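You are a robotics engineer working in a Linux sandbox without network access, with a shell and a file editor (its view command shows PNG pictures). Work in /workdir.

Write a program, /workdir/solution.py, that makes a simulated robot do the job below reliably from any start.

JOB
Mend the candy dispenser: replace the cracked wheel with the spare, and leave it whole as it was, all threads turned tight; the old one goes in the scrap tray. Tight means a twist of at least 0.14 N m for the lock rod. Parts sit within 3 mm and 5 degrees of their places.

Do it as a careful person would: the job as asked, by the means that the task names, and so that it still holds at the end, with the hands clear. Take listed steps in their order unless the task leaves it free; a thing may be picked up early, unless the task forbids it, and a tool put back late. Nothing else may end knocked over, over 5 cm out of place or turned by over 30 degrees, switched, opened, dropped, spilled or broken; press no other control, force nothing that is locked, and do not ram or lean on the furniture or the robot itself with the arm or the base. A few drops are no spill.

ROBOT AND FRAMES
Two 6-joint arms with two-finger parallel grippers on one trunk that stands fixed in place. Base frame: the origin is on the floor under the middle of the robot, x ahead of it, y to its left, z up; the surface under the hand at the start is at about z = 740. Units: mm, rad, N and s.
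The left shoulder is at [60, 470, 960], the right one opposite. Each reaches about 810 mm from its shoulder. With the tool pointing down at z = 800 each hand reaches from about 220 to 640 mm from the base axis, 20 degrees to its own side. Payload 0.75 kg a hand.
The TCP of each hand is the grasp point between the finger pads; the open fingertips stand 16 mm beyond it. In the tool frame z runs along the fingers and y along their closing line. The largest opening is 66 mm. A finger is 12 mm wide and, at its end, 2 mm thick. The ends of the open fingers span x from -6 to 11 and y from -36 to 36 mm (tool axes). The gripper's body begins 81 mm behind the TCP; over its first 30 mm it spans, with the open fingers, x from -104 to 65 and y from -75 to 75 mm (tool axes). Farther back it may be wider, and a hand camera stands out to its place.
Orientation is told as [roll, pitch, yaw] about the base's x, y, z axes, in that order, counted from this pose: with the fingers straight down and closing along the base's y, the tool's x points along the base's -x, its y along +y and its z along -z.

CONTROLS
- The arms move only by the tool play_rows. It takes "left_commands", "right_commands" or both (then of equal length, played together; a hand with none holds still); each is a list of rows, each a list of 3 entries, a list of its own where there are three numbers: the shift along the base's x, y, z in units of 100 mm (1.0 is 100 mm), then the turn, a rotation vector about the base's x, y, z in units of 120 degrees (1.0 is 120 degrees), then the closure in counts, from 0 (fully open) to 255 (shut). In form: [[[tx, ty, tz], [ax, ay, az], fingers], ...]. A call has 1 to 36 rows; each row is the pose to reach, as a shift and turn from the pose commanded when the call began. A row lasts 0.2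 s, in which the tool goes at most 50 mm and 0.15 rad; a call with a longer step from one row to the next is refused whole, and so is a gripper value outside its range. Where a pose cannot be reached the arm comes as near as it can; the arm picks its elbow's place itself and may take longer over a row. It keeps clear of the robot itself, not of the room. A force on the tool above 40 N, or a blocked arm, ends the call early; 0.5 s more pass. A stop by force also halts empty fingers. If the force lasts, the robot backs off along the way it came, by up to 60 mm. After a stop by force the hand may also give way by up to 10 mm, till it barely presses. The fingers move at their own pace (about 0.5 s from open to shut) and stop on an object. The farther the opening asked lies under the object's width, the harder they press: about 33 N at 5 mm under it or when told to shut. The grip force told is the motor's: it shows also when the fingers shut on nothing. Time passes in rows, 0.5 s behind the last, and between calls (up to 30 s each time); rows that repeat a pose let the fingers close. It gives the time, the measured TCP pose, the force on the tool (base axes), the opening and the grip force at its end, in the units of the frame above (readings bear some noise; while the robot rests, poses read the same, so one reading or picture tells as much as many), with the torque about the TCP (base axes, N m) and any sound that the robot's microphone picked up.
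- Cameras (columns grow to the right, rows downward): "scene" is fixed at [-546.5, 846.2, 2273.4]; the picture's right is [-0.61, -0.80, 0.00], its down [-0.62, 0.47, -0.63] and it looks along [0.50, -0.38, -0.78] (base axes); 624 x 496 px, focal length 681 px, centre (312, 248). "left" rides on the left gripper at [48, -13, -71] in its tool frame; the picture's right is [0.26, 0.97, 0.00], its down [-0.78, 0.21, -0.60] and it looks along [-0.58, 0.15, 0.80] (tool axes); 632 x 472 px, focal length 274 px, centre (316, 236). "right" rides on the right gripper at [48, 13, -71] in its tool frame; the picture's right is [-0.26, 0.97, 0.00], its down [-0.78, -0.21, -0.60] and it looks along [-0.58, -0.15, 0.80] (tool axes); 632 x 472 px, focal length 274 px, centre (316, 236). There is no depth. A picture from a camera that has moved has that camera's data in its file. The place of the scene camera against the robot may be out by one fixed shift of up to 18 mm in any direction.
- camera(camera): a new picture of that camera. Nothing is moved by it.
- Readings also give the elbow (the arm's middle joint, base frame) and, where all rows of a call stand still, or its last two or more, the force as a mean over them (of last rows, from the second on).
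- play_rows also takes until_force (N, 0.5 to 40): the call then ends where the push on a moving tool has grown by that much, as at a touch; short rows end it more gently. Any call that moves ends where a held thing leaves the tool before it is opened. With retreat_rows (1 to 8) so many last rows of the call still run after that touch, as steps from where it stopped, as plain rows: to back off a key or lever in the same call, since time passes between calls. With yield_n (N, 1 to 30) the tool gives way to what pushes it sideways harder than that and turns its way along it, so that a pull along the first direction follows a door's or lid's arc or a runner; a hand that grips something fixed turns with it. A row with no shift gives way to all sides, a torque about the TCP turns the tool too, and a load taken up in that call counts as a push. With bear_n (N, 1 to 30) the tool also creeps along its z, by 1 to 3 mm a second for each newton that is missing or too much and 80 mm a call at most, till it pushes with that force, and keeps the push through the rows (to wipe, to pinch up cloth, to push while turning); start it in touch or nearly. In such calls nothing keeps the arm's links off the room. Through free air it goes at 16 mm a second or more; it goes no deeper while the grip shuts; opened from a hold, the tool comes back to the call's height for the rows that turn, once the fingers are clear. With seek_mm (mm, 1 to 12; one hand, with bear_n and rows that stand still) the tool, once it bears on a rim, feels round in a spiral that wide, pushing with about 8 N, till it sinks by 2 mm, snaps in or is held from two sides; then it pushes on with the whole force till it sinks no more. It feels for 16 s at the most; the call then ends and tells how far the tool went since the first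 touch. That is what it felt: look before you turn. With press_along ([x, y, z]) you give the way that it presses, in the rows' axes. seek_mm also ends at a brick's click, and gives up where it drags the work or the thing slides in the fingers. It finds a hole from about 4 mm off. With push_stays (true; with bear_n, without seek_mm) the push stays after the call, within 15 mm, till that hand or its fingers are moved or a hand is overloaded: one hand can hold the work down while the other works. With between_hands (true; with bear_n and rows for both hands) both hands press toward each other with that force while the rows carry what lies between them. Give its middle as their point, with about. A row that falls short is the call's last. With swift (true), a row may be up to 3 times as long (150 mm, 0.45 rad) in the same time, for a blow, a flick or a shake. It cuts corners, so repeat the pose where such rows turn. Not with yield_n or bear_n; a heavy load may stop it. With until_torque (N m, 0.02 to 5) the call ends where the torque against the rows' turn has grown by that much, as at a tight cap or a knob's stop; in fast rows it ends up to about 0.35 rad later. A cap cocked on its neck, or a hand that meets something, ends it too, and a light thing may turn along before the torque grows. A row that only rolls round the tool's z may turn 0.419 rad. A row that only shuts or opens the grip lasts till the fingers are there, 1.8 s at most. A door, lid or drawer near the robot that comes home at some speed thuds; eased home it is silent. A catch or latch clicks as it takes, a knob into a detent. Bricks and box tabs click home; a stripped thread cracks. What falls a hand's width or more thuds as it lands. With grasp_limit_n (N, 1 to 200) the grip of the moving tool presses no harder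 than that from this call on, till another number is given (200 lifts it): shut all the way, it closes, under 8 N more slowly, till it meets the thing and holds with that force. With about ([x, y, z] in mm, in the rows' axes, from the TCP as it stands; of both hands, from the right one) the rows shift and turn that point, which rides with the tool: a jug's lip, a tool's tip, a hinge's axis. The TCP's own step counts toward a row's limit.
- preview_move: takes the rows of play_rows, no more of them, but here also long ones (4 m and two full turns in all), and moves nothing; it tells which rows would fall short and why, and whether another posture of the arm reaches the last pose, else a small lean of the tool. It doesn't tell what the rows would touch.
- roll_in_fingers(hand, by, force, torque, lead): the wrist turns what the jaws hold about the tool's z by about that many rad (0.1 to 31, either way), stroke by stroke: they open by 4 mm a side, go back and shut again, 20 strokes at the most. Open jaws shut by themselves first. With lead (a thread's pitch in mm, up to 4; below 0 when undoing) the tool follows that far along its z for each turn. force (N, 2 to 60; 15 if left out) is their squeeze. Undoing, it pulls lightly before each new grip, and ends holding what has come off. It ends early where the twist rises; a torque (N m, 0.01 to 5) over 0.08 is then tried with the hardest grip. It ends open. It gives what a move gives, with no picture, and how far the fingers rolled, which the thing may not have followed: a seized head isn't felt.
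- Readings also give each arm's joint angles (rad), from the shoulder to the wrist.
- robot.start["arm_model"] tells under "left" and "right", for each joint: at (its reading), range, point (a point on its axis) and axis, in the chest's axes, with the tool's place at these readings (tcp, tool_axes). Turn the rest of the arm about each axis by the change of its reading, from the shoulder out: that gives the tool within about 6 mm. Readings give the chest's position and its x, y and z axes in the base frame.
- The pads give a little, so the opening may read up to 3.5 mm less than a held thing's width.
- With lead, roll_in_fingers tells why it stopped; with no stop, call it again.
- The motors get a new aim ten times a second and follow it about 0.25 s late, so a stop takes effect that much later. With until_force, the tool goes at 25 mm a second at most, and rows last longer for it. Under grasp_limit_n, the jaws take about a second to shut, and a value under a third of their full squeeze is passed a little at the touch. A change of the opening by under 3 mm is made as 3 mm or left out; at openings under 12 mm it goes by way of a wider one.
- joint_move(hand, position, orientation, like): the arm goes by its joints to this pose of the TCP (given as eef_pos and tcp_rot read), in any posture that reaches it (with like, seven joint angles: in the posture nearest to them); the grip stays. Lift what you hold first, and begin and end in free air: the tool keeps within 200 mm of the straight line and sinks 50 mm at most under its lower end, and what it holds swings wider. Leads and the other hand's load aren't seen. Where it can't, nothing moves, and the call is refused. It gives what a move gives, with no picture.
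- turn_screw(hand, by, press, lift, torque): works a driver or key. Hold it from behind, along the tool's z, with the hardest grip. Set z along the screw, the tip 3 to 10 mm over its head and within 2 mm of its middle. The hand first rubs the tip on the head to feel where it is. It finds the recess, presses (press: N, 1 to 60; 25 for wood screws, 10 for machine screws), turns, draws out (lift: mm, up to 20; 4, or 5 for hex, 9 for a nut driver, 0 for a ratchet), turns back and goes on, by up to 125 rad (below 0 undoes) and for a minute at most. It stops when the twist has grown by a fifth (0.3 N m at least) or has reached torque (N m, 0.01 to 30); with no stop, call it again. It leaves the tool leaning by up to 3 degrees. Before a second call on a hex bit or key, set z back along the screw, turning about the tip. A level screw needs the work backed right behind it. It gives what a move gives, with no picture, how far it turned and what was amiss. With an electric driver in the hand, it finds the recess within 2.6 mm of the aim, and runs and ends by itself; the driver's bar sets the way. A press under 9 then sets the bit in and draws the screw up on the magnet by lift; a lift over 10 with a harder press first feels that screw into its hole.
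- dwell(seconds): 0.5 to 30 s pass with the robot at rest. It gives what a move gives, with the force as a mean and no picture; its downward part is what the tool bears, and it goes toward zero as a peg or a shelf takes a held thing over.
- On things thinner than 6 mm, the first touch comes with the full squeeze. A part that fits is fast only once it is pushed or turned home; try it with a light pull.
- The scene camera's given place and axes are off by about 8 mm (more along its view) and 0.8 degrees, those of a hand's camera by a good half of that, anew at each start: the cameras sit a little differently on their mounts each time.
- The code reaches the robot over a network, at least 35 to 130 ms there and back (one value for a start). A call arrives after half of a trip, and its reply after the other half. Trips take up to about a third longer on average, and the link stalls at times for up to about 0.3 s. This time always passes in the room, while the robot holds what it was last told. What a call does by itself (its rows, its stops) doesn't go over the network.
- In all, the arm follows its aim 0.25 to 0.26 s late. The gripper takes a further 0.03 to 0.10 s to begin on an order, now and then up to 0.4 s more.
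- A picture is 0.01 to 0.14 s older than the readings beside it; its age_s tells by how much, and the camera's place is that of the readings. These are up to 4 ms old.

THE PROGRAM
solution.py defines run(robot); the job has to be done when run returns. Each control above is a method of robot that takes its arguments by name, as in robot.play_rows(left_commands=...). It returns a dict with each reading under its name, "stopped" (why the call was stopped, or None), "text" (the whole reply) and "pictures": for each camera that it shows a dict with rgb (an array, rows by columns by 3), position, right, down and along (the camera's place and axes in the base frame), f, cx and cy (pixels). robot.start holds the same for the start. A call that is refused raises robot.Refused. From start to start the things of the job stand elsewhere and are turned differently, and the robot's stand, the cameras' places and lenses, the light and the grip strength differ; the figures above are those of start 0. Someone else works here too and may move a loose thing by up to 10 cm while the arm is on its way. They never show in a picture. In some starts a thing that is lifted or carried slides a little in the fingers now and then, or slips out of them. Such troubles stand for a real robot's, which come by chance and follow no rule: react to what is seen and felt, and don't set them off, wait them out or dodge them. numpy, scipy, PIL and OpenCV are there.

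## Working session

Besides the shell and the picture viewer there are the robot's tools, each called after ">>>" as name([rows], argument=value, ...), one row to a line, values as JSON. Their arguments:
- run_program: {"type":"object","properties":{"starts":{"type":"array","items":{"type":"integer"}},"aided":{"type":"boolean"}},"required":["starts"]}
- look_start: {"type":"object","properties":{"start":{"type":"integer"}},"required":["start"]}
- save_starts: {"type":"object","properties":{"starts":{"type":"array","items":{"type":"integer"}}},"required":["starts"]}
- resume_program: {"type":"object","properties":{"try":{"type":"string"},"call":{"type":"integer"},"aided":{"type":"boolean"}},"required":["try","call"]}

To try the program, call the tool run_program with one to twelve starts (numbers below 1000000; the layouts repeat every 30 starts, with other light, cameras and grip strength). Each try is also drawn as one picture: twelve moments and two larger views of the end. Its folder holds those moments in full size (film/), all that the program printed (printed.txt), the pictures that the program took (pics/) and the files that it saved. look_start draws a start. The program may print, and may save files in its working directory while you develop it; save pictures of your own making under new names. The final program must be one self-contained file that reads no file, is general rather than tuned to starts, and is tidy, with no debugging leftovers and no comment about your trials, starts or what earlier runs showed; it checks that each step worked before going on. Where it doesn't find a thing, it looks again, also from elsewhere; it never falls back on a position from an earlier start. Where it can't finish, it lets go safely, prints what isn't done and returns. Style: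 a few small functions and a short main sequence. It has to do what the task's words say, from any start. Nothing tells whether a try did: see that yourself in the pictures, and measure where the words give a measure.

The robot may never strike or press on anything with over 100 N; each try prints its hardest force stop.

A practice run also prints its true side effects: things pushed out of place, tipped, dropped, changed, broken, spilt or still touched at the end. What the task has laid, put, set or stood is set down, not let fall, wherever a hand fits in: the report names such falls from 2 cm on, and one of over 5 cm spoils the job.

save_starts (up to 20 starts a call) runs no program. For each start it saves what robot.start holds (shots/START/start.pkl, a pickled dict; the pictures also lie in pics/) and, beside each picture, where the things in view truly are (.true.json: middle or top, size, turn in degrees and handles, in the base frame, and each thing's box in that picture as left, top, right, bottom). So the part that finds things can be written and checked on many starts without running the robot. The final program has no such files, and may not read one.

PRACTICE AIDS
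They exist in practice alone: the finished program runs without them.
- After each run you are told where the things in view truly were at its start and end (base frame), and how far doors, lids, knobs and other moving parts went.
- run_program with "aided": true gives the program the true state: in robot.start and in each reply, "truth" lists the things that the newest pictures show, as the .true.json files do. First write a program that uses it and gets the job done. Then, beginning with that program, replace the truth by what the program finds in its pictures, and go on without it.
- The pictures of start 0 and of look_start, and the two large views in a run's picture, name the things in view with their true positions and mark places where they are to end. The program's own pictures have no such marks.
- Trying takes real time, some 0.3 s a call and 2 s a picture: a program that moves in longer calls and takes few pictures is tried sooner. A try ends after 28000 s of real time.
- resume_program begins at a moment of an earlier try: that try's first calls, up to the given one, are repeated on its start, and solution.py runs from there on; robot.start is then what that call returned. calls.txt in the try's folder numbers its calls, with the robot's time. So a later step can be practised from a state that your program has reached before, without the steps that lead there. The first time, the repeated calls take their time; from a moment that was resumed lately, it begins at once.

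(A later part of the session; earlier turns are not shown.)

View /workdir/dev/sc0.png

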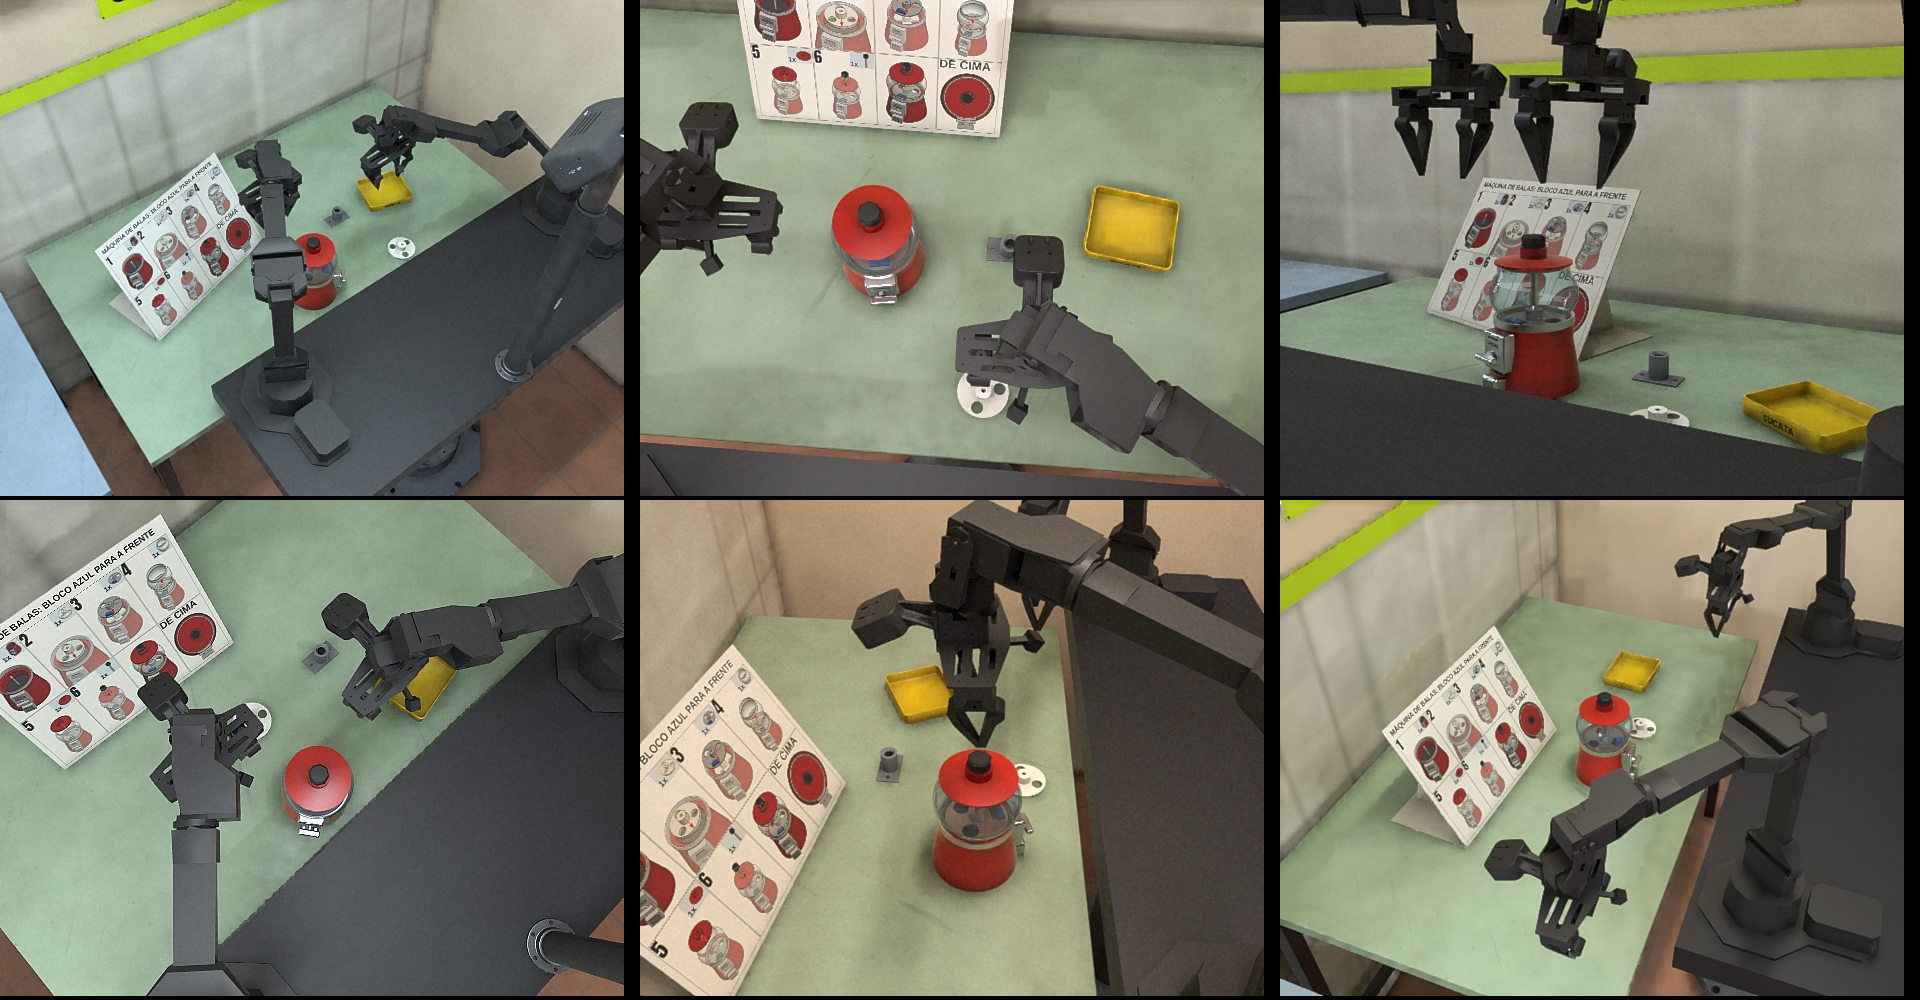

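View /workdir/dev/sc6.png

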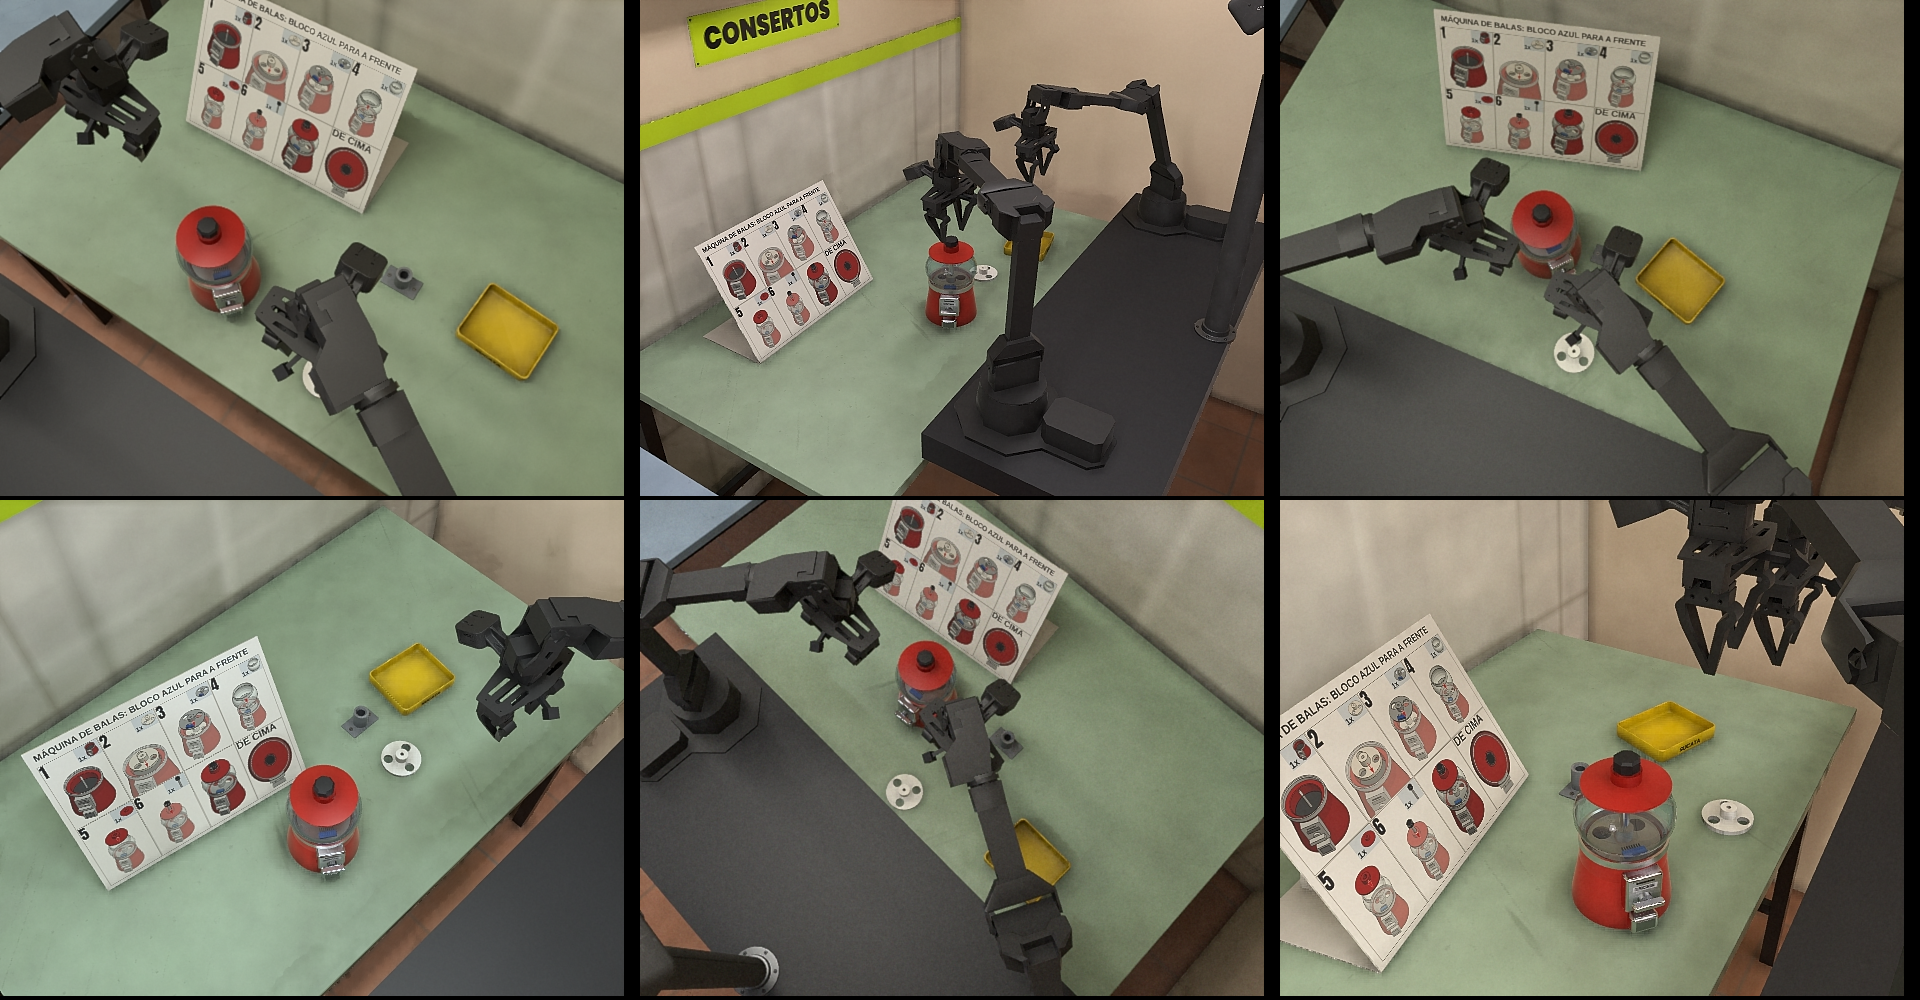

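View /workdir/dev/sc12.png

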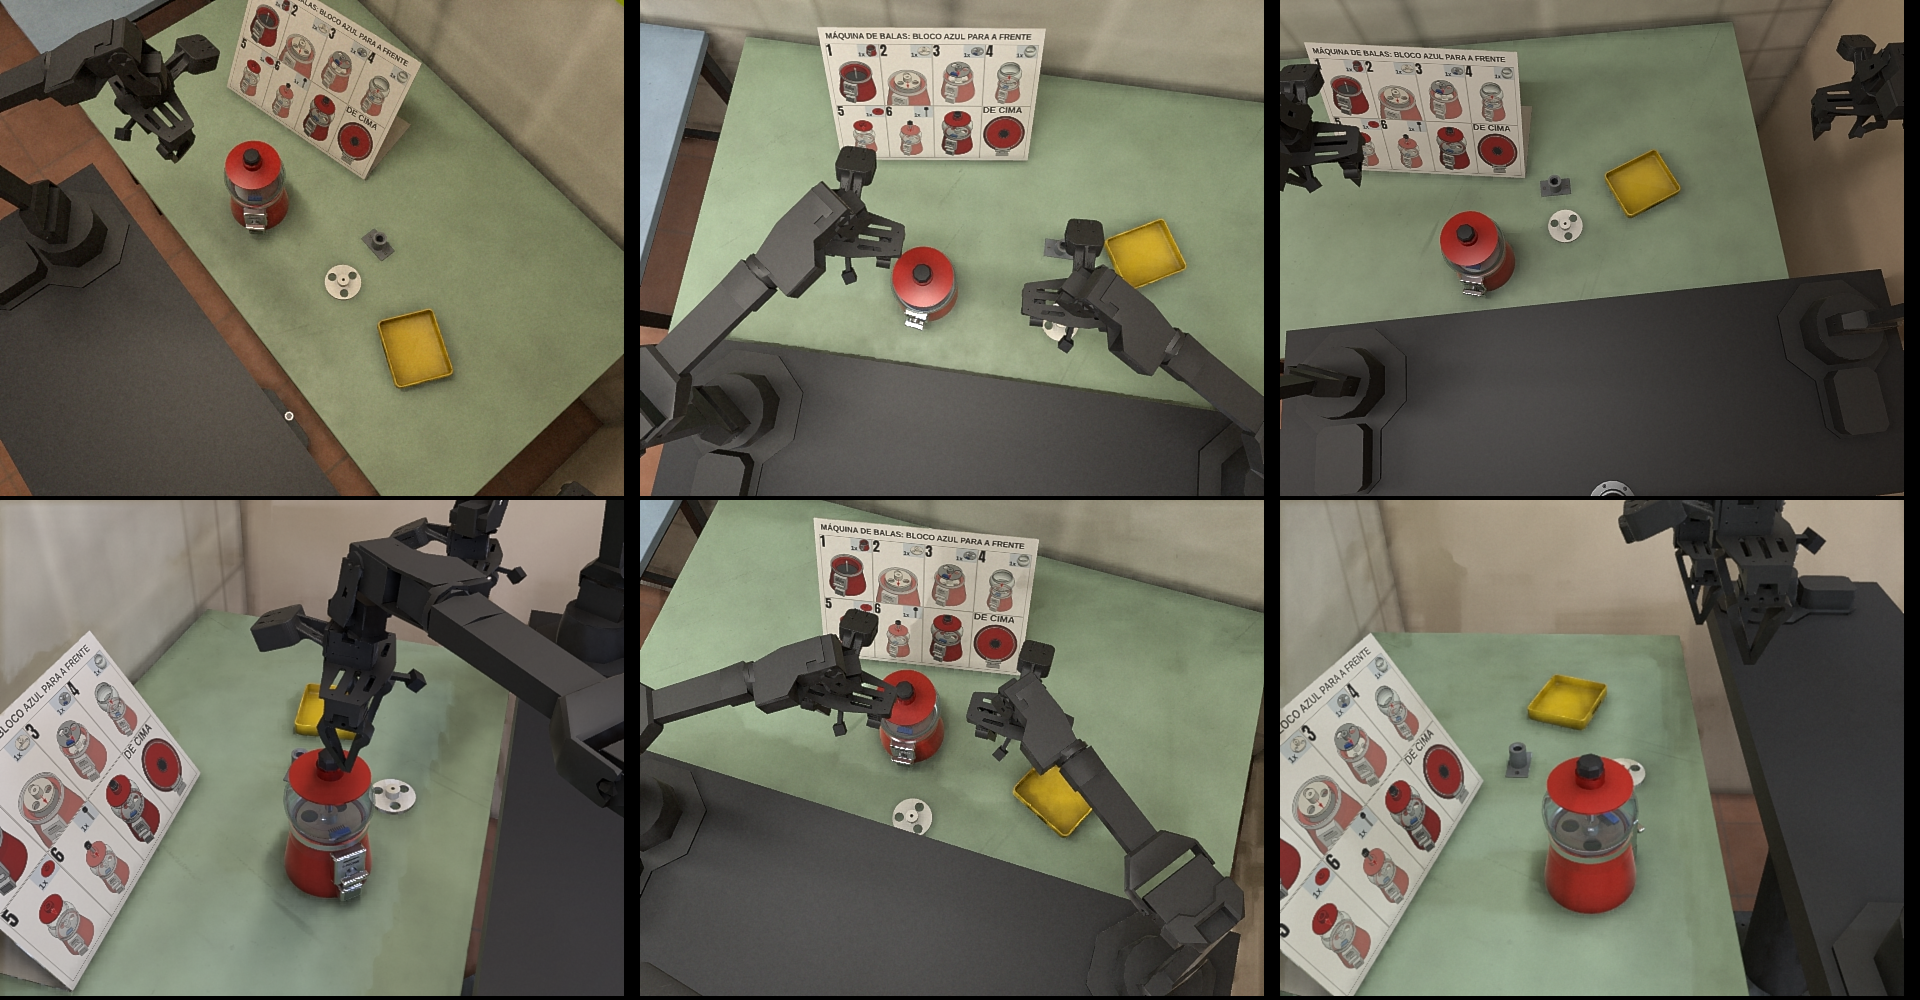

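```bash
cd /workdir; cat > dev/lib0.py <<'E'
import numpy as np, pickle, cv2
from scipy.spatial.transform import Rotation as Rot
R0=np.diag([-1.,1.,-1.])
def rpy(r,p,y): return Rot.from_euler('xyz',[r,p,y])
class Arm:
    def __init__(s,robot,name):
        s.robot=robot; s.name=name; s.grip=0; s.take(robot.start)
    def take(s,r):
        s.r=r; n=s.name
        s.p=np.array(r[n+'_eef_pos']); s.R=rpy(*r[n+'_tcp_rot']); s.f=np.array(r[n+'_ft_force']); s.w=r[n+'_width']
    def play(s,rows,**k):
        r=s.robot.play_rows(**{s.name+'_commands':rows},**k); s.take(r); return r
    def rel(s,d,rv=(0,0,0),step=35,hold=0,**k):
        d=np.array(d,float); rv=np.array(rv,float)
        n=int(max(1,np.ceil(np.linalg.norm(d)/step),np.ceil(np.linalg.norm(rv)/0.14)))
        rows=[[list(d*i/n/100),list(rv*i/n/(2*np.pi/3)),s.grip] for i in list(range(1,n+1))+[n]*hold]
        return s.play(rows,**k)
    def go(s,p,R,**k):
        r=s.rel(np.array(p)-s.p,(R*s.R.inv()).as_rotvec(),**k)
        print(s.name,'go',np.round(p,1),'err',np.round(s.p-p,1),np.round(np.degrees((s.R*R.inv()).as_rotvec()),1),'f',s.f,r['stopped'])
        return r
    def snap(s,tag,cam=None):
        r=s.robot.camera(camera=cam or s.name)
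        pickle.dump(dict(r=r,last=s.r if 'pictures' not in s.r else {k:v for k,v in s.r.items() if k!='pictures'}),open(tag+'.pkl','wb'))
        return r
E
cat dev/lib0.py > solution.py; cat >> solution.py <<'E'
def run(robot):
    print([a for a in dir(robot)])
    print(robot.start['truth'])
    L=Arm(robot,'left'); R=Arm(robot,'right')
    r=L.go([330,230,1060],rpy(0,0,0))
    print(r['text']); print({k:v for k,v in r.items() if k not in('pictures','text','truth')}); print(r['pictures'].keys())
    r=L.snap('a0'); print(r['text'], r.keys())
    for i,(p,o) in enumerate([([302,212,1040],(0,0,0)),([302,212,1000],(0,0,0)),([302,212,1000],(0,0,0)),([302,212,1000],(0,0,-1.5)),([302,212,1000],(0,0,1.0)),([250,120,1020],(0,0,1.05)),([250,120,980],(0,0,1.05)),([400,410,1020],(0,-0.3,0.28)),([430,410,960],(0,-0.35,0.28))]):
        L.go(p,rpy(*o)); L.snap('b%d'%i)
    for i,(p,o) in enumerate([([267,-77,900],(0,0,0)),([267,-77,820],(0,0,0)),([267,-77,800],(0,0,1)),([380,-60,840],(0,0,0.5))]):
        R.go(p,rpy(*o)); R.snap('c%d'%i)
    R.grip=255; R.rel([0,0,0],hold=3); R.snap('c_closed'); print(R.r['text'])
    R.grip=128; R.rel([0,0,0],hold=3); R.snap('c_half'); print(R.r['text'])
    R.snap('s','scene')
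E
```

```text
(no output)
```

>>> run_program(starts=[0], aided=true)

```text
start 0: the program ran to its end; ended at 28 s after 33 calls; force stops 0; side effects: none; picture: runs/004_start0/film.png
truly, at the start (base frame, mm): candy dispenser base middle [297.0, 203.0, 802.0], turned -29.0 degrees; spare middle [267.0, -77.0, 751.0], turned 164.0 degrees; brush disc middle [302.0, 212.0, 843.0], turned -29.0 degrees; candy dispenser globe middle [302.0, 212.0, 876.0], turned -29.0 degrees; candy dispenser lid middle [302.0, 212.0, 926.0], turned -29.0 degrees; lock rod middle [302.0, 212.0, 908.0], turned -29.0 degrees; cracked wheel middle [302.0, 212.0, 821.0], turned -29.0 degrees; scrap tray top [462.0, -177.0, 744.0], turned -106.0 degrees; leaflet middle [561.0, 453.0, 873.0], turned -74.0 degrees; scrap tray middle [462.0, -177.0, 753.0], turned -106.0 degrees
truly, at the end (base frame, mm): candy dispenser base middle [297.0, 203.0, 802.0], turned -29.0 degrees; spare middle [267.0, -77.0, 751.0], turned 164.0 degrees; brush disc middle [302.0, 212.0, 843.0], turned -29.0 degrees; candy dispenser globe middle [302.0, 212.0, 876.0], turned -29.0 degrees; candy dispenser lid middle [302.0, 212.0, 926.0], turned -29.0 degrees; lock rod middle [302.0, 212.0, 908.0], turned -29.0 degrees; scrap tray top [462.0, -177.0, 744.0], turned -106.0 degrees; scrap tray middle [462.0, -177.0, 753.0], turned -106.0 degrees; leaflet middle [561.0, 453.0, 873.0], turned -74.0 degrees
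 212 1000] err [-1.8  2.5  0.6] [0.  1.2 0.9] f [-6.9  7.6 -5. ] None
left go [ 302  212 1000] err [0.3 0.4 0.6] [ 1.6  0.5 -1.2] f [-7.5  9.8 -5.6] None
left go [ 250  120 1020] err [1.6 3.4 1.1] [0.  0.  0.5] f [-5.8 12.1 -6.3] None
left go [250 120 980] err [-0.9 -4.   5.4] [-0.4 -0.4 -0.1] f [ 1.4 -1.8  5.2] None
left go [ 400  410 1020] err [ -1.2  -1.8 -11.7] [0.1 2.1 0.1] f [ 4.6 -2.5 -0.7] None
left go [430 410 960] err [ 0.6 -0.5 11.4] [-0.4 -1.3 -0.3] f [ 1.8 -1.9  5.5] None
right go [267 -77 900] err [-3.3 -4.2 -5.9] [-1.2  0.7 -0.1] f [ 7.3 14.7 -0.9] None
right go [267 -77 820] err [ 1.6  2.9 19. ] [ 2.2 -1.3  0. ] f [0.5 1.2 4.8] None
right go [267 -77 800] err [-0.8 -4.1 -3.9] [-0.3  1.  -0.3] f [-5.6 -8.5  2.6] None
right go [380 -60 840] err [-3.4  1.1 -5.1] [-0.4 -0.5  0.7] f [-10.3 -12.7   0.6] None
clock: 26.1
left_eef_pos: [431.1, 409.8, 969.8]
left_tcp_rot: [-0.014, -0.372, 0.279]
left_ft_force: [0.5, -1.0, 5.5]
left_mean force: [1.13, -1.18, 5.74]
left_wrist_torque: [0.03, 0.31, 0.04]
left_width: 65.9
left_finger_force: 0.1
left_joint angles: [0.253, -0.094, 0.0, 2.035, -0.223, 0.885, 0.642]
left_elbow: [90.2, 461.8, 1263.9]
right_eef_pos: [378.1, -59.3, 835.4]
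right_tcp_rot: [-0.012, -0.002, 0.51]
right_ft_force: [-3.8, -5.5, 2.1]
right_mean force: [-5.83, -7.19, 2.25]
right_wrist_torque: [-0.2, 0.15, -0.01]
right_width: 0.0
right_finger_force: 26.2
right_joint angles: [0.916, 0.717, 0.0, 1.236, -0.012, 1.192, 0.41]
right_elbow: [207.0, -278.1, 1146.9]
right joints allow a turn about the tool's z of: [2.618, -3.316]
chest position: [0.0, -0.2, 960.1]
chest axes: [[1.0, 0.0, 0.0], [0.0, 1.0, 0.0], [0.0, 0.0, 1.0]]
clock: 27.8
left_eef_pos: [431.1, 409.8, 969.7]
left_tcp_rot: [-0.014, -0.372, 0.279]
left_ft_force: [0.3, -0.7, 6.0]
left_mean force: [1.27, -1.0, 5.81]
left_wrist_torque: [0.07, 0.29, 0.07]
left_width: 65.9
left_finger_force: 0.1
left_joint angles: [0.253, -0.094, 0.0, 2.035, -0.223, 0.885, 0.642]
left_elbow: [90.2, 461.8, 1263.9]
right_eef_pos: [378.1, -59.3, 835.4]
right_tcp_rot: [-0.012, -0.002, 0.51]
right_ft_force: [-5.3, -4.9, 2.3]
right_mean force: [-4.65, -5.52, 2.74]
right_wrist_torque: [-0.22, 0.13, -0.03]
right_width: 33.1
right_finger_force: 0.0
right_joint angles: [0.916, 0.717, 0.0, 1.236, -0.012, 1.192, 0.41]
right_elbow: [207.0, -278.1, 1146.9]
right joints allow a turn about the tool's z of: [2.618, -3.316]
chest position: [0.0, -0.2, 960.1]
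chest axes: [[1.0, 0.0, 0.0], [0.0, 1.0, 0.0], [0.0, 0.0, 1.0]]
```

```bash
cd /workdir; ls -R runs/004_start0 | head -70; head -c 4500 runs/004_start0/printed.txt | cut -c1-900; cat runs/004_start0/calls.txt | cut -c1-200 | head -8
```

```text
runs/004_start0:
a0.pkl
b0.pkl
b1.pkl
b2.pkl
b3.pkl
b4.pkl
b5.pkl
b6.pkl
b7.pkl
b8.pkl
c0.pkl
c1.pkl
c2.pkl
c3.pkl
c_closed.pkl
c_half.pkl
calls.txt
film
film.png
pics
printed.txt
s.pkl
solution.py

runs/004_start0/film:
00_0s.png
01_7s.png
02_7s.png
03_13s.png
04_13s.png
05_19s.png
06_19s.png
07_24s.png
08_24s.png
09_28s.png
10_28s.png
11_28s.png

runs/004_start0/pics:
000_left.json
000_left.png
000_right.json
000_right.png
000_scene.json
000_scene.png
002_left.json
002_left.png
004_left.json
004_left.png
006_left.json
006_left.png
008_left.json
008_left.png
011_left.json
011_left.png
013_left.json
013_left.png
016_left.json
016_left.png
018_left.json
018_left.png
020_left.json
020_left.png
022_left.json
022_left.png
025_right.json
025_right.png
027_right.json
027_right.png
['Refused', '__class__', '__copy__', '__deepcopy__', '__delattr__', '__dict__', '__dir__', '__doc__', '__eq__', '__firstlineno__', '__format__', '__ge__', '__getattr__', '__getattribute__', '__getstate__', '__gt__', '__hash__', '__init__', '__init_subclass__', '__le__', '__lt__', '__module__', '__ne__', '__new__', '__reduce__', '__reduce_ex__', '__repr__', '__setattr__', '__sizeof__', '__static_attributes__', '__str__', '__subclasshook__', '__weakref__', '_answer', '_n', 'start']
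[{'name': 'candy dispenser base', 'centre': [297.0, 203.0, 802.0], 'size': [132.0, 153.0, 124.0], 'yaw': -29.0, 'tilt': 0, 'foot_top_z': [740.0, 864.0]}, {'name': 'spare', 'centre': [267.0, -77.0, 751.0], 'size': [78.0, 78.0, 22.0], 'yaw': 164.0, 'tilt': 0, 'foot_top_z': [740.0, 762.0]}, {'name': 'brush disc', 'centre': [302.0, 212.0, 843.0], 'size': [92.0, 92.0, 18.0], 'yaw': -29.0, 'tilt': 0, 'foot_top_z': [834.0, 852.0]}, {'name': 'candy dispenser globe', 'centre': [302.0, 212.0, 876.0], 'size': [126.0, 126.0, 84.0], 'yaw': -29.0, 'tilt': 0, 'foot_top_z': [834.0, 918.0]}, {'name': 'candy dispenser lid', 'centre': [302.0, 212.0, 926.0], 'size': [110.0, 110.0, 28.0], 'yaw': -29.0, 'tilt': 0, 'foot_top_z': [912.0, 940.0]}, {'name': 'lock rod', 'centre': [302.0, 212.0, 908.0], 'size': [34.0, 34.0, 100.0], 'yaw': -29.0, 'tilt': 0, 'foot_top_z': [858.0, 958.0]}, {'name': 'cracked wheel', 'c
left go [ 330  230 1060] err [-1.7  4.5 -0.8] [0.2 0.2 0.2] f [-9.3  8.  -5.2] None
clock: 1.2
left_eef_pos: [328.3, 234.5, 1059.2]
left_tcp_rot: [0.004, 0.004, 0.004]
left_ft_force: [-9.3, 8.0, -5.2]
left_wrist_torque: [0.16, 0.23, -0.04]
left_width: 65.9
left_finger_force: 0.1
left_joint angles: [0.721, -0.005, 0.0, 1.58, 0.002, 1.573, 0.723]
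left_elbow: [104.0, 432.1, 1260.1]
right_eef_pos: [289.9, -4.9, 1054.5]
right_tcp_rot: [-0.01, 0.007, 0.002]
right_ft_force: [4.3, 9.9, 6.5]
right_wrist_torque: [-0.33, 0.04, -0.06]
right_width: 65.9
right_finger_force: 0.0
right_joint angles: [1.112, 0.707, 0.0, 0.506, 0.002, 1.943, 1.108]
right_elbow: [167.0, -255.0, 1149.1]
left joints allow a turn about the tool's z of: [3.665, -2.269]
chest position: [0.0, -0.2, 960.1]
chest axes: [[1.0, 0.0, 0.0], [0.0, 1.0, 0.0], [0.0, 0.0, 1.0]]
{'stopped': None, 'clock': 1.2, 'left_eef_pos': [328.3, 234.5, 1059.2], 'left_tcp_rot': [0.004, 0.004, 0.004], 'left_ft_force': [-9.3, 8.0, -5.2], 'left_wrist_torque': [0.16, 0.23, -0.04], 'left_width': 65.9, 'left_finger_force': 0.1, 'left_joint angles': [0.721, -0.005, 0.0, 1.58, 0.002, 1.573, 0.723], 'left_elbow': [104.0, 432.1, 1260.1], 'right_eef_pos': [289.9, -4.9, 1054.5], 'right_tcp_rot': [-0.01, 0.007, 0.002], 'right_ft_force': [4.3, 9.9, 6.5], 'right_wrist_torque': [-0.33, 0.04, -0.06], 'right_width': 65.9, 'right_finger_force': 0.0, 'right_joint angles': [1.112, 0.707, 0.0, 0.506, 0.002, 1.943, 1.108], 'right_elbow': [167.0, -255.0, 1149.1], "left joints allow a turn about the tool's z of": [3.665, -2.269], 'chest position': [0.0, -0.2, 960.1], 'chest axes': [[1.0, 0.0, 0.0], [0.0, 1.0, 0.0], [0.0, 0.0, 1.0]]}
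dict_keys([])
taken dict_keys(['stopped', 'text', 'taken', 'truth', 'pictures'])
left go [ 302  212 1040] err [ 3.7 -3.3  1.1] [ 0.   0.  -0.2] f [ 5.5 -5.4  4.6] None
left go [ 302  212 1000] err [-0.9 -0.7 -0.5] [ 0.1 -0.2  0.2] f [ 5.  -5.7  4. ] None
left go [ 302  212 1000] err [-1.4 -1.1 -1.3] [-0.1 -0.1 -0.3] f [ 3.9 -4.9  3. ] None
left go [ 302  212 1000] err [-1.8  2.5  0.6] [0.  1.2 0.9] f [-6.9  7.6 -5. ] None
left go [ 302  212 1000] err [0.3 0.4 0.6] [ 1.6  0.5 -1.2] f [-7.5  9.8 -5.6] None
left go [ 250  120 1020] err [1.6 3.4 1.1] [0.  0.  0.5] f [-5.8 12.1 -6.3] None
left go [250 120 980] err [-0.9 -4.   5.4] [-0.4 -0.4 -0.1] f [ 1.4 -1.8  5.2] None
left go [ 400  410 1020] err [ -1.2  -1.8 -11.7] [0.1 2.1 0.1] f [ 4.6 -2.5 -0.7] None
left go [430 410 960] err [ 0.6 -0.5 11.4] [-0.4 -1.3 -0.3] f [ 1.8 -1.9  5.5] None
right go [267 -77 900] err [-3.3 -4.2 -5.9] [-1.2  0.7 -0.1] f [ 7.3 14.7 -0.9] None
right go [267 -77 
1 1.2 s play_rows
2 1.2 s camera
3 2.2 s play_rows
4 2.3 s camera
5 3.3 s play_rows
6 3.4 s camera
7 4.2 s play_rows
8 4.2 s camera
```

View /workdir/runs/004_start0/film.png

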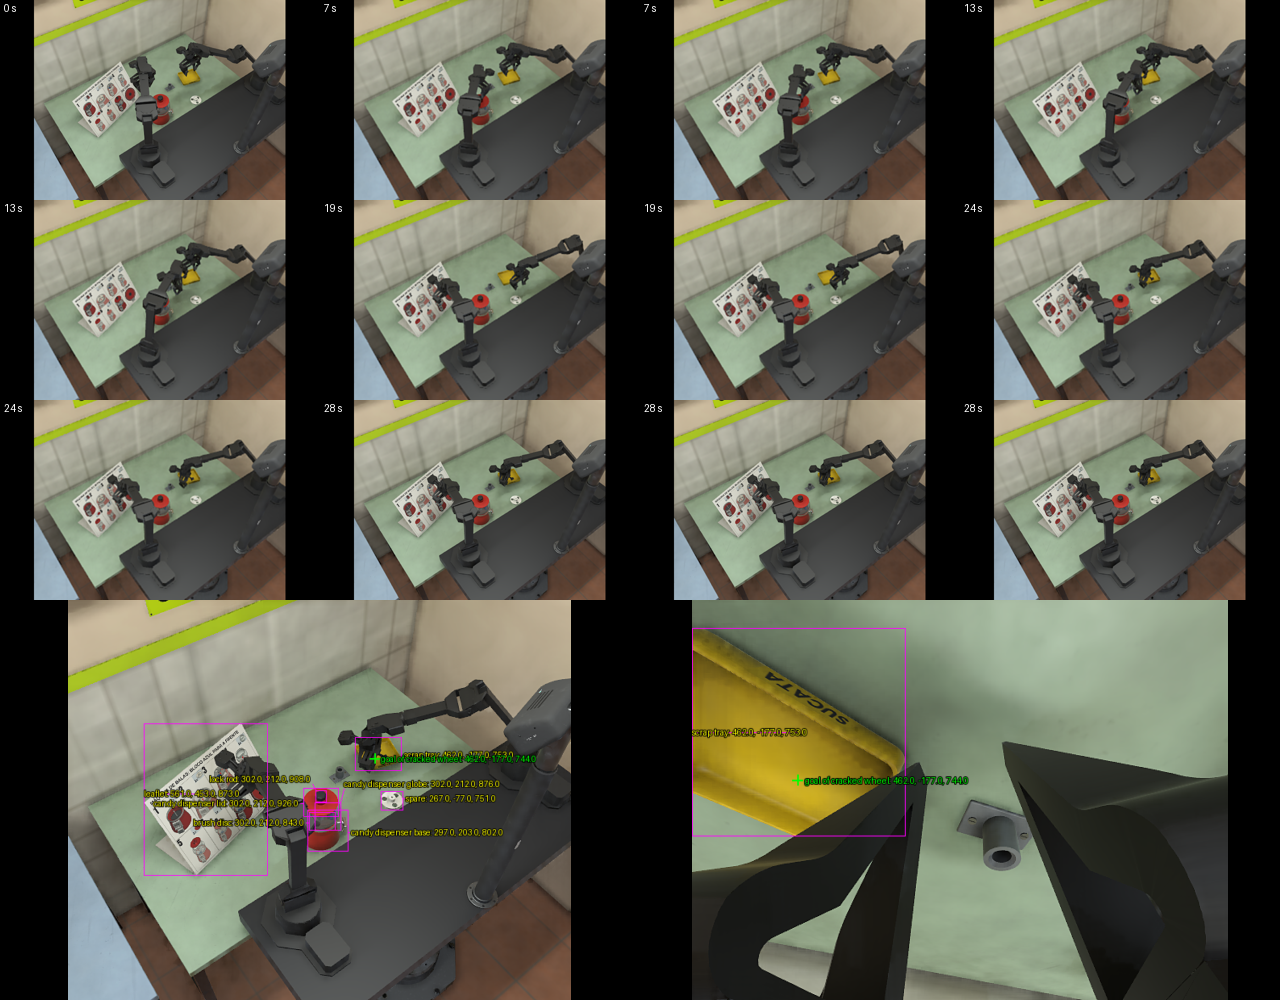

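```bash
cd /workdir; cat > dev/mont.py <<'E'
import sys,pickle,numpy as np
from PIL import Image,ImageDraw
def load(f):
    if f.endswith('.pkl'):
        d=pickle.load(open(f,'rb')); return Image.fromarray(list(d['r']['pictures'].values())[0]['rgb'])
    return Image.open(f).convert('RGB')
out,cols,sc=sys.argv[1],int(sys.argv[2]),float(sys.argv[3]); fs=sys.argv[4:]
w,h=int(632*sc),int(472*sc)
W=Image.new('RGB',(w*cols,h*((len(fs)+cols-1)//cols)))
for i,f in enumerate(fs):
    im=load(f).resize((w,h),Image.LANCZOS); ImageDraw.Draw(im).text((3,3),f.split('/')[-1],fill=(255,255,0)); W.paste(im,(w*(i%cols),h*(i//cols)))
W.save(out)
E
D=runs/004_start0; python3 dev/mont.py dev/m.png 3 1 $D/b0.pkl $D/b1.pkl $D/b3.pkl $D/b6.pkl $D/b7.pkl $D/b8.pkl $D/c1.pkl $D/c2.pkl $D/c_closed.pkl
```

```text
(no output)
```

View /workdir/dev/m.png

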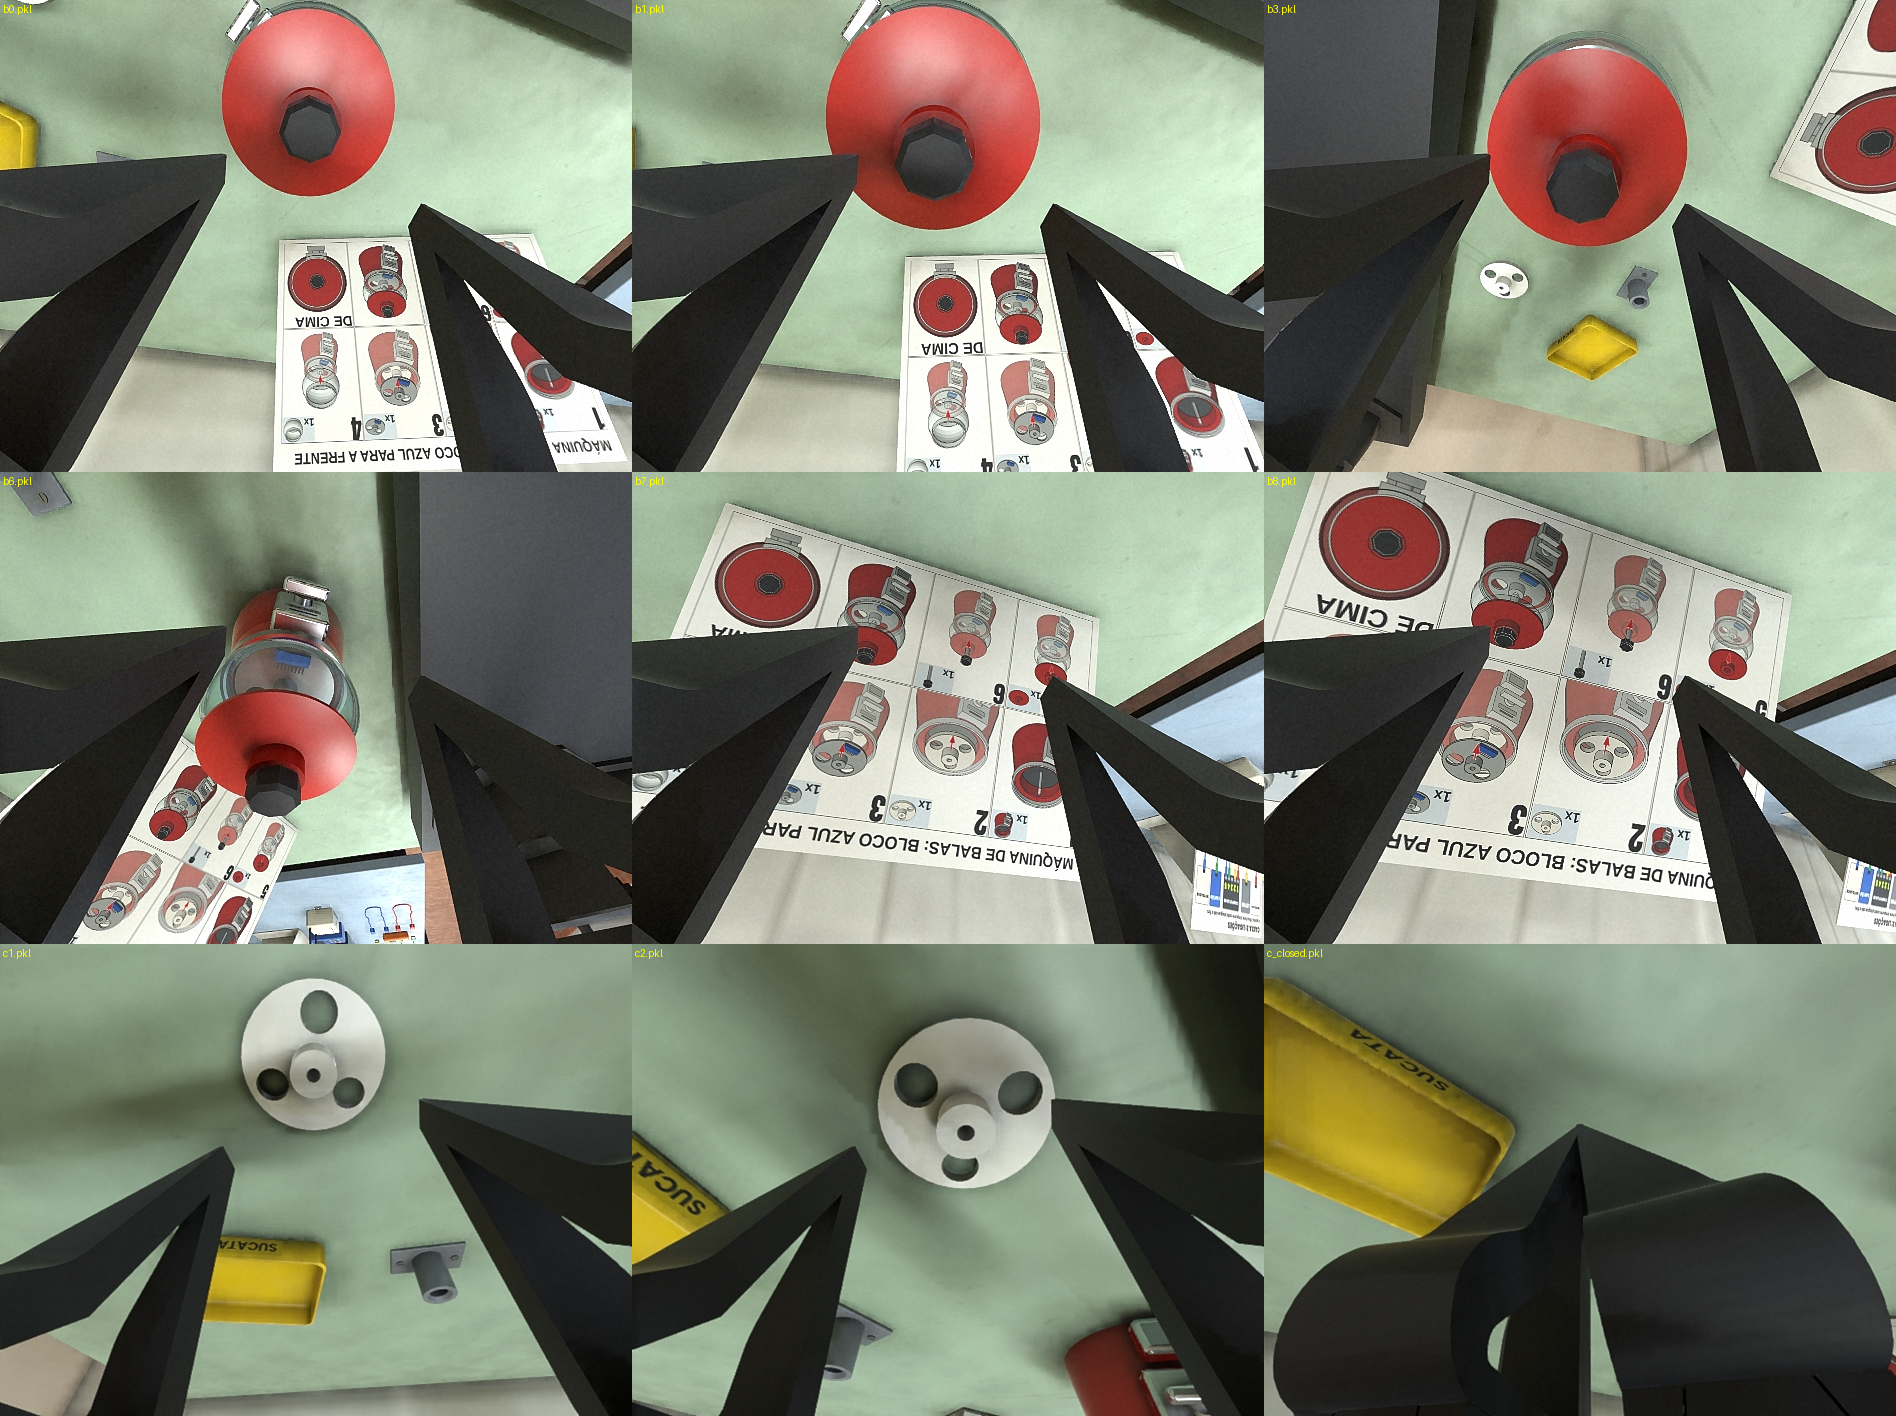

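```bash
cd /workdir; python3 -c "
import pickle
from PIL import Image
d=pickle.load(open('runs/004_start0/b8.pkl','rb'))
im=Image.fromarray(d['r']['pictures']['left']['rgb']).crop((150,30,530,400)).rotate(180).resize((1140,1110),Image.LANCZOS); im.save('dev/m.png')
"; tail -n +30 runs/004_start0/printed.txt | grep ' go ' | cut -c1-150; cat runs/004_start0/calls.txt | tr '\n' ';'
```

```text
left go [ 302  212 1000] err [-1.8  2.5  0.6] [0.  1.2 0.9] f [-6.9  7.6 -5. ] None
left go [ 302  212 1000] err [0.3 0.4 0.6] [ 1.6  0.5 -1.2] f [-7.5  9.8 -5.6] None
left go [ 250  120 1020] err [1.6 3.4 1.1] [0.  0.  0.5] f [-5.8 12.1 -6.3] None
left go [250 120 980] err [-0.9 -4.   5.4] [-0.4 -0.4 -0.1] f [ 1.4 -1.8  5.2] None
left go [ 400  410 1020] err [ -1.2  -1.8 -11.7] [0.1 2.1 0.1] f [ 4.6 -2.5 -0.7] None
left go [430 410 960] err [ 0.6 -0.5 11.4] [-0.4 -1.3 -0.3] f [ 1.8 -1.9  5.5] None
right go [267 -77 900] err [-3.3 -4.2 -5.9] [-1.2  0.7 -0.1] f [ 7.3 14.7 -0.9] None
right go [267 -77 820] err [ 1.6  2.9 19. ] [ 2.2 -1.3  0. ] f [0.5 1.2 4.8] None
right go [267 -77 800] err [-0.8 -4.1 -3.9] [-0.3  1.  -0.3] f [-5.6 -8.5  2.6] None
right go [380 -60 840] err [-3.4  1.1 -5.1] [-0.4 -0.5  0.7] f [-10.3 -12.7   0.6] None
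1 1.2 s play_rows;2 1.2 s camera;3 2.2 s play_rows;4 2.3 s camera;5 3.3 s play_rows;6 3.4 s camera;7 4.2 s play_rows;8 4.2 s camera;9 7.0 s play_rows;10 7.2 s camera;11 11.3 s play_rows;12 11.4 s camera;13 12.8 s play_rows;14 12.9 s camera;15 13.8 s play_rows;16 13.9 s camera;17 16.6 s play_rows;18 16.7 s camera;19 17.7 s play_rows;20 17.7 s camera;21 19.3 s play_rows;22 19.4 s camera;23 20.6 s play_rows;24 20.6 s camera;25 22.8 s play_rows;26 22.9 s camera;27 24.3 s play_rows;28 24.4 s camera;29 26.1 s play_rows;30 26.2 s camera;31 27.8 s play_rows;32 27.9 s camera;33 28.0 s camera;
```

View /workdir/dev/m.png

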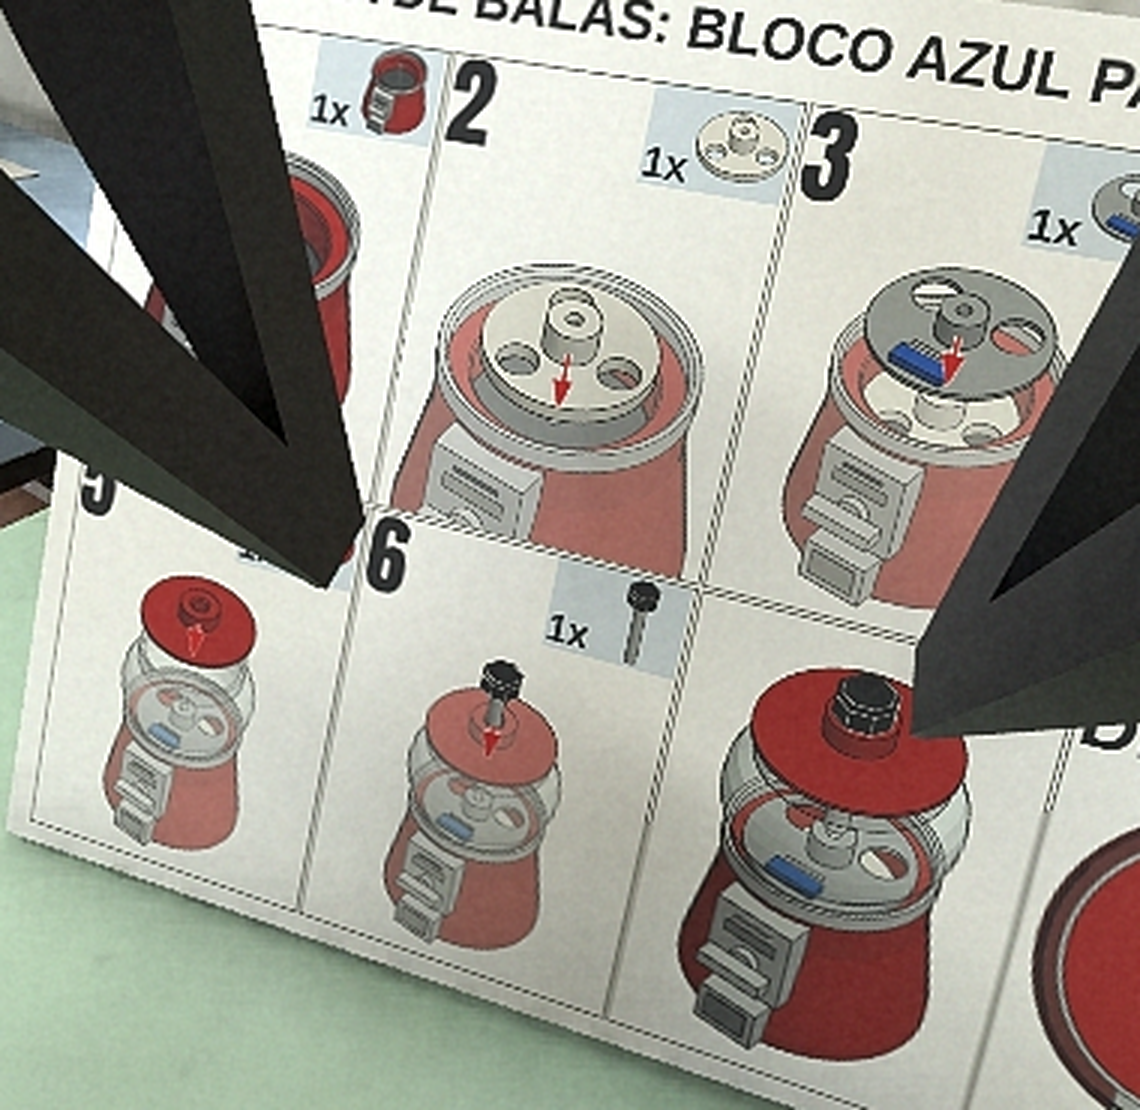

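```bash
cd /workdir; cat > dev/v0.py <<'E'
import pickle,numpy as np,cv2,json
from scipy.spatial.transform import Rotation as Rot
class View:
    def __init__(s,p):
        s.rgb=p['rgb']; s.o=np.array(p['position'],float); s.R=np.array([p['right'],p['down'],p['along']],float).T
        s.R=Rot.from_matrix(s.R).as_matrix()
        s.f=p['f']; s.c=np.array([p['cx'],p['cy']])-0.5
    def proj(s,P):
        q=(np.asarray(P)-s.o)@s.R; return q[...,:2]/q[...,2:]*s.f+s.c
    def ray(s,uv):
        uv=np.asarray(uv,float); return np.concatenate([(uv-s.c)/s.f,np.ones(uv.shape[:-1]+(1,))],-1)@s.R.T
    def plane(s,uv,z):
        d=s.ray(uv); return s.o+d*((z-s.o[2])/d[...,2:])
def load(f):
    d=pickle.load(open(f,'rb')); (n,p),=d['r']['pictures'].items(); v=View(p); v.name=n; v.last=d['last']; v.truth={t['name']:t for t in d['r'].get('truth',[]) if 'centre' in t}; return v
def circ(c,r,n=120):
    a=np.linspace(0,2*np.pi,n,endpoint=False); return np.array(c)+r*np.c_[np.cos(a),np.sin(a),0*a]
def draw(im,uv,col=(0,255,255),k=1):
    for p in uv:
        if np.all(np.abs(p)<3000): cv2.circle(im,(int((p[0]+.5)*k*16-8),int((p[1]+.5)*k*16-8)),12,col,-1,cv2.LINE_AA,4)
def save(f,ims,cols=2):
    ims=list(ims)
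    while len(ims)%cols: ims.append(np.zeros_like(ims[0]))
    cv2.imwrite(f,np.vstack([np.hstack(ims[i:i+cols]) for i in range(0,len(ims),cols)])[...,::-1])
def truth(s):
    T={}
    for c in ('scene','left','right'):
        for x in json.load(open(f'/workdir/shots/{s}/pics/000_{c}.true.json'))['things']:
            if 'centre' in x: T[x['name']]=x
    return T
E
cat > dev/t1.py <<'E'
from v0 import *
ims=[]
for n in ['b1','b3','b4','b6','c1','c2']:
    v=load(f'../runs/004_start0/{n}.pkl'); im=v.rgb.copy()
    for c,r in [((302,212,920),55),((302,212,958),17),((267,-77,748),39),((267,-77,762),12)]:
        draw(im,v.proj(circ(c,r,60)))
    ims.append(im)
save('m.png',ims,3)
E
cd dev; python3 t1.py
```

```text
(no output)
```

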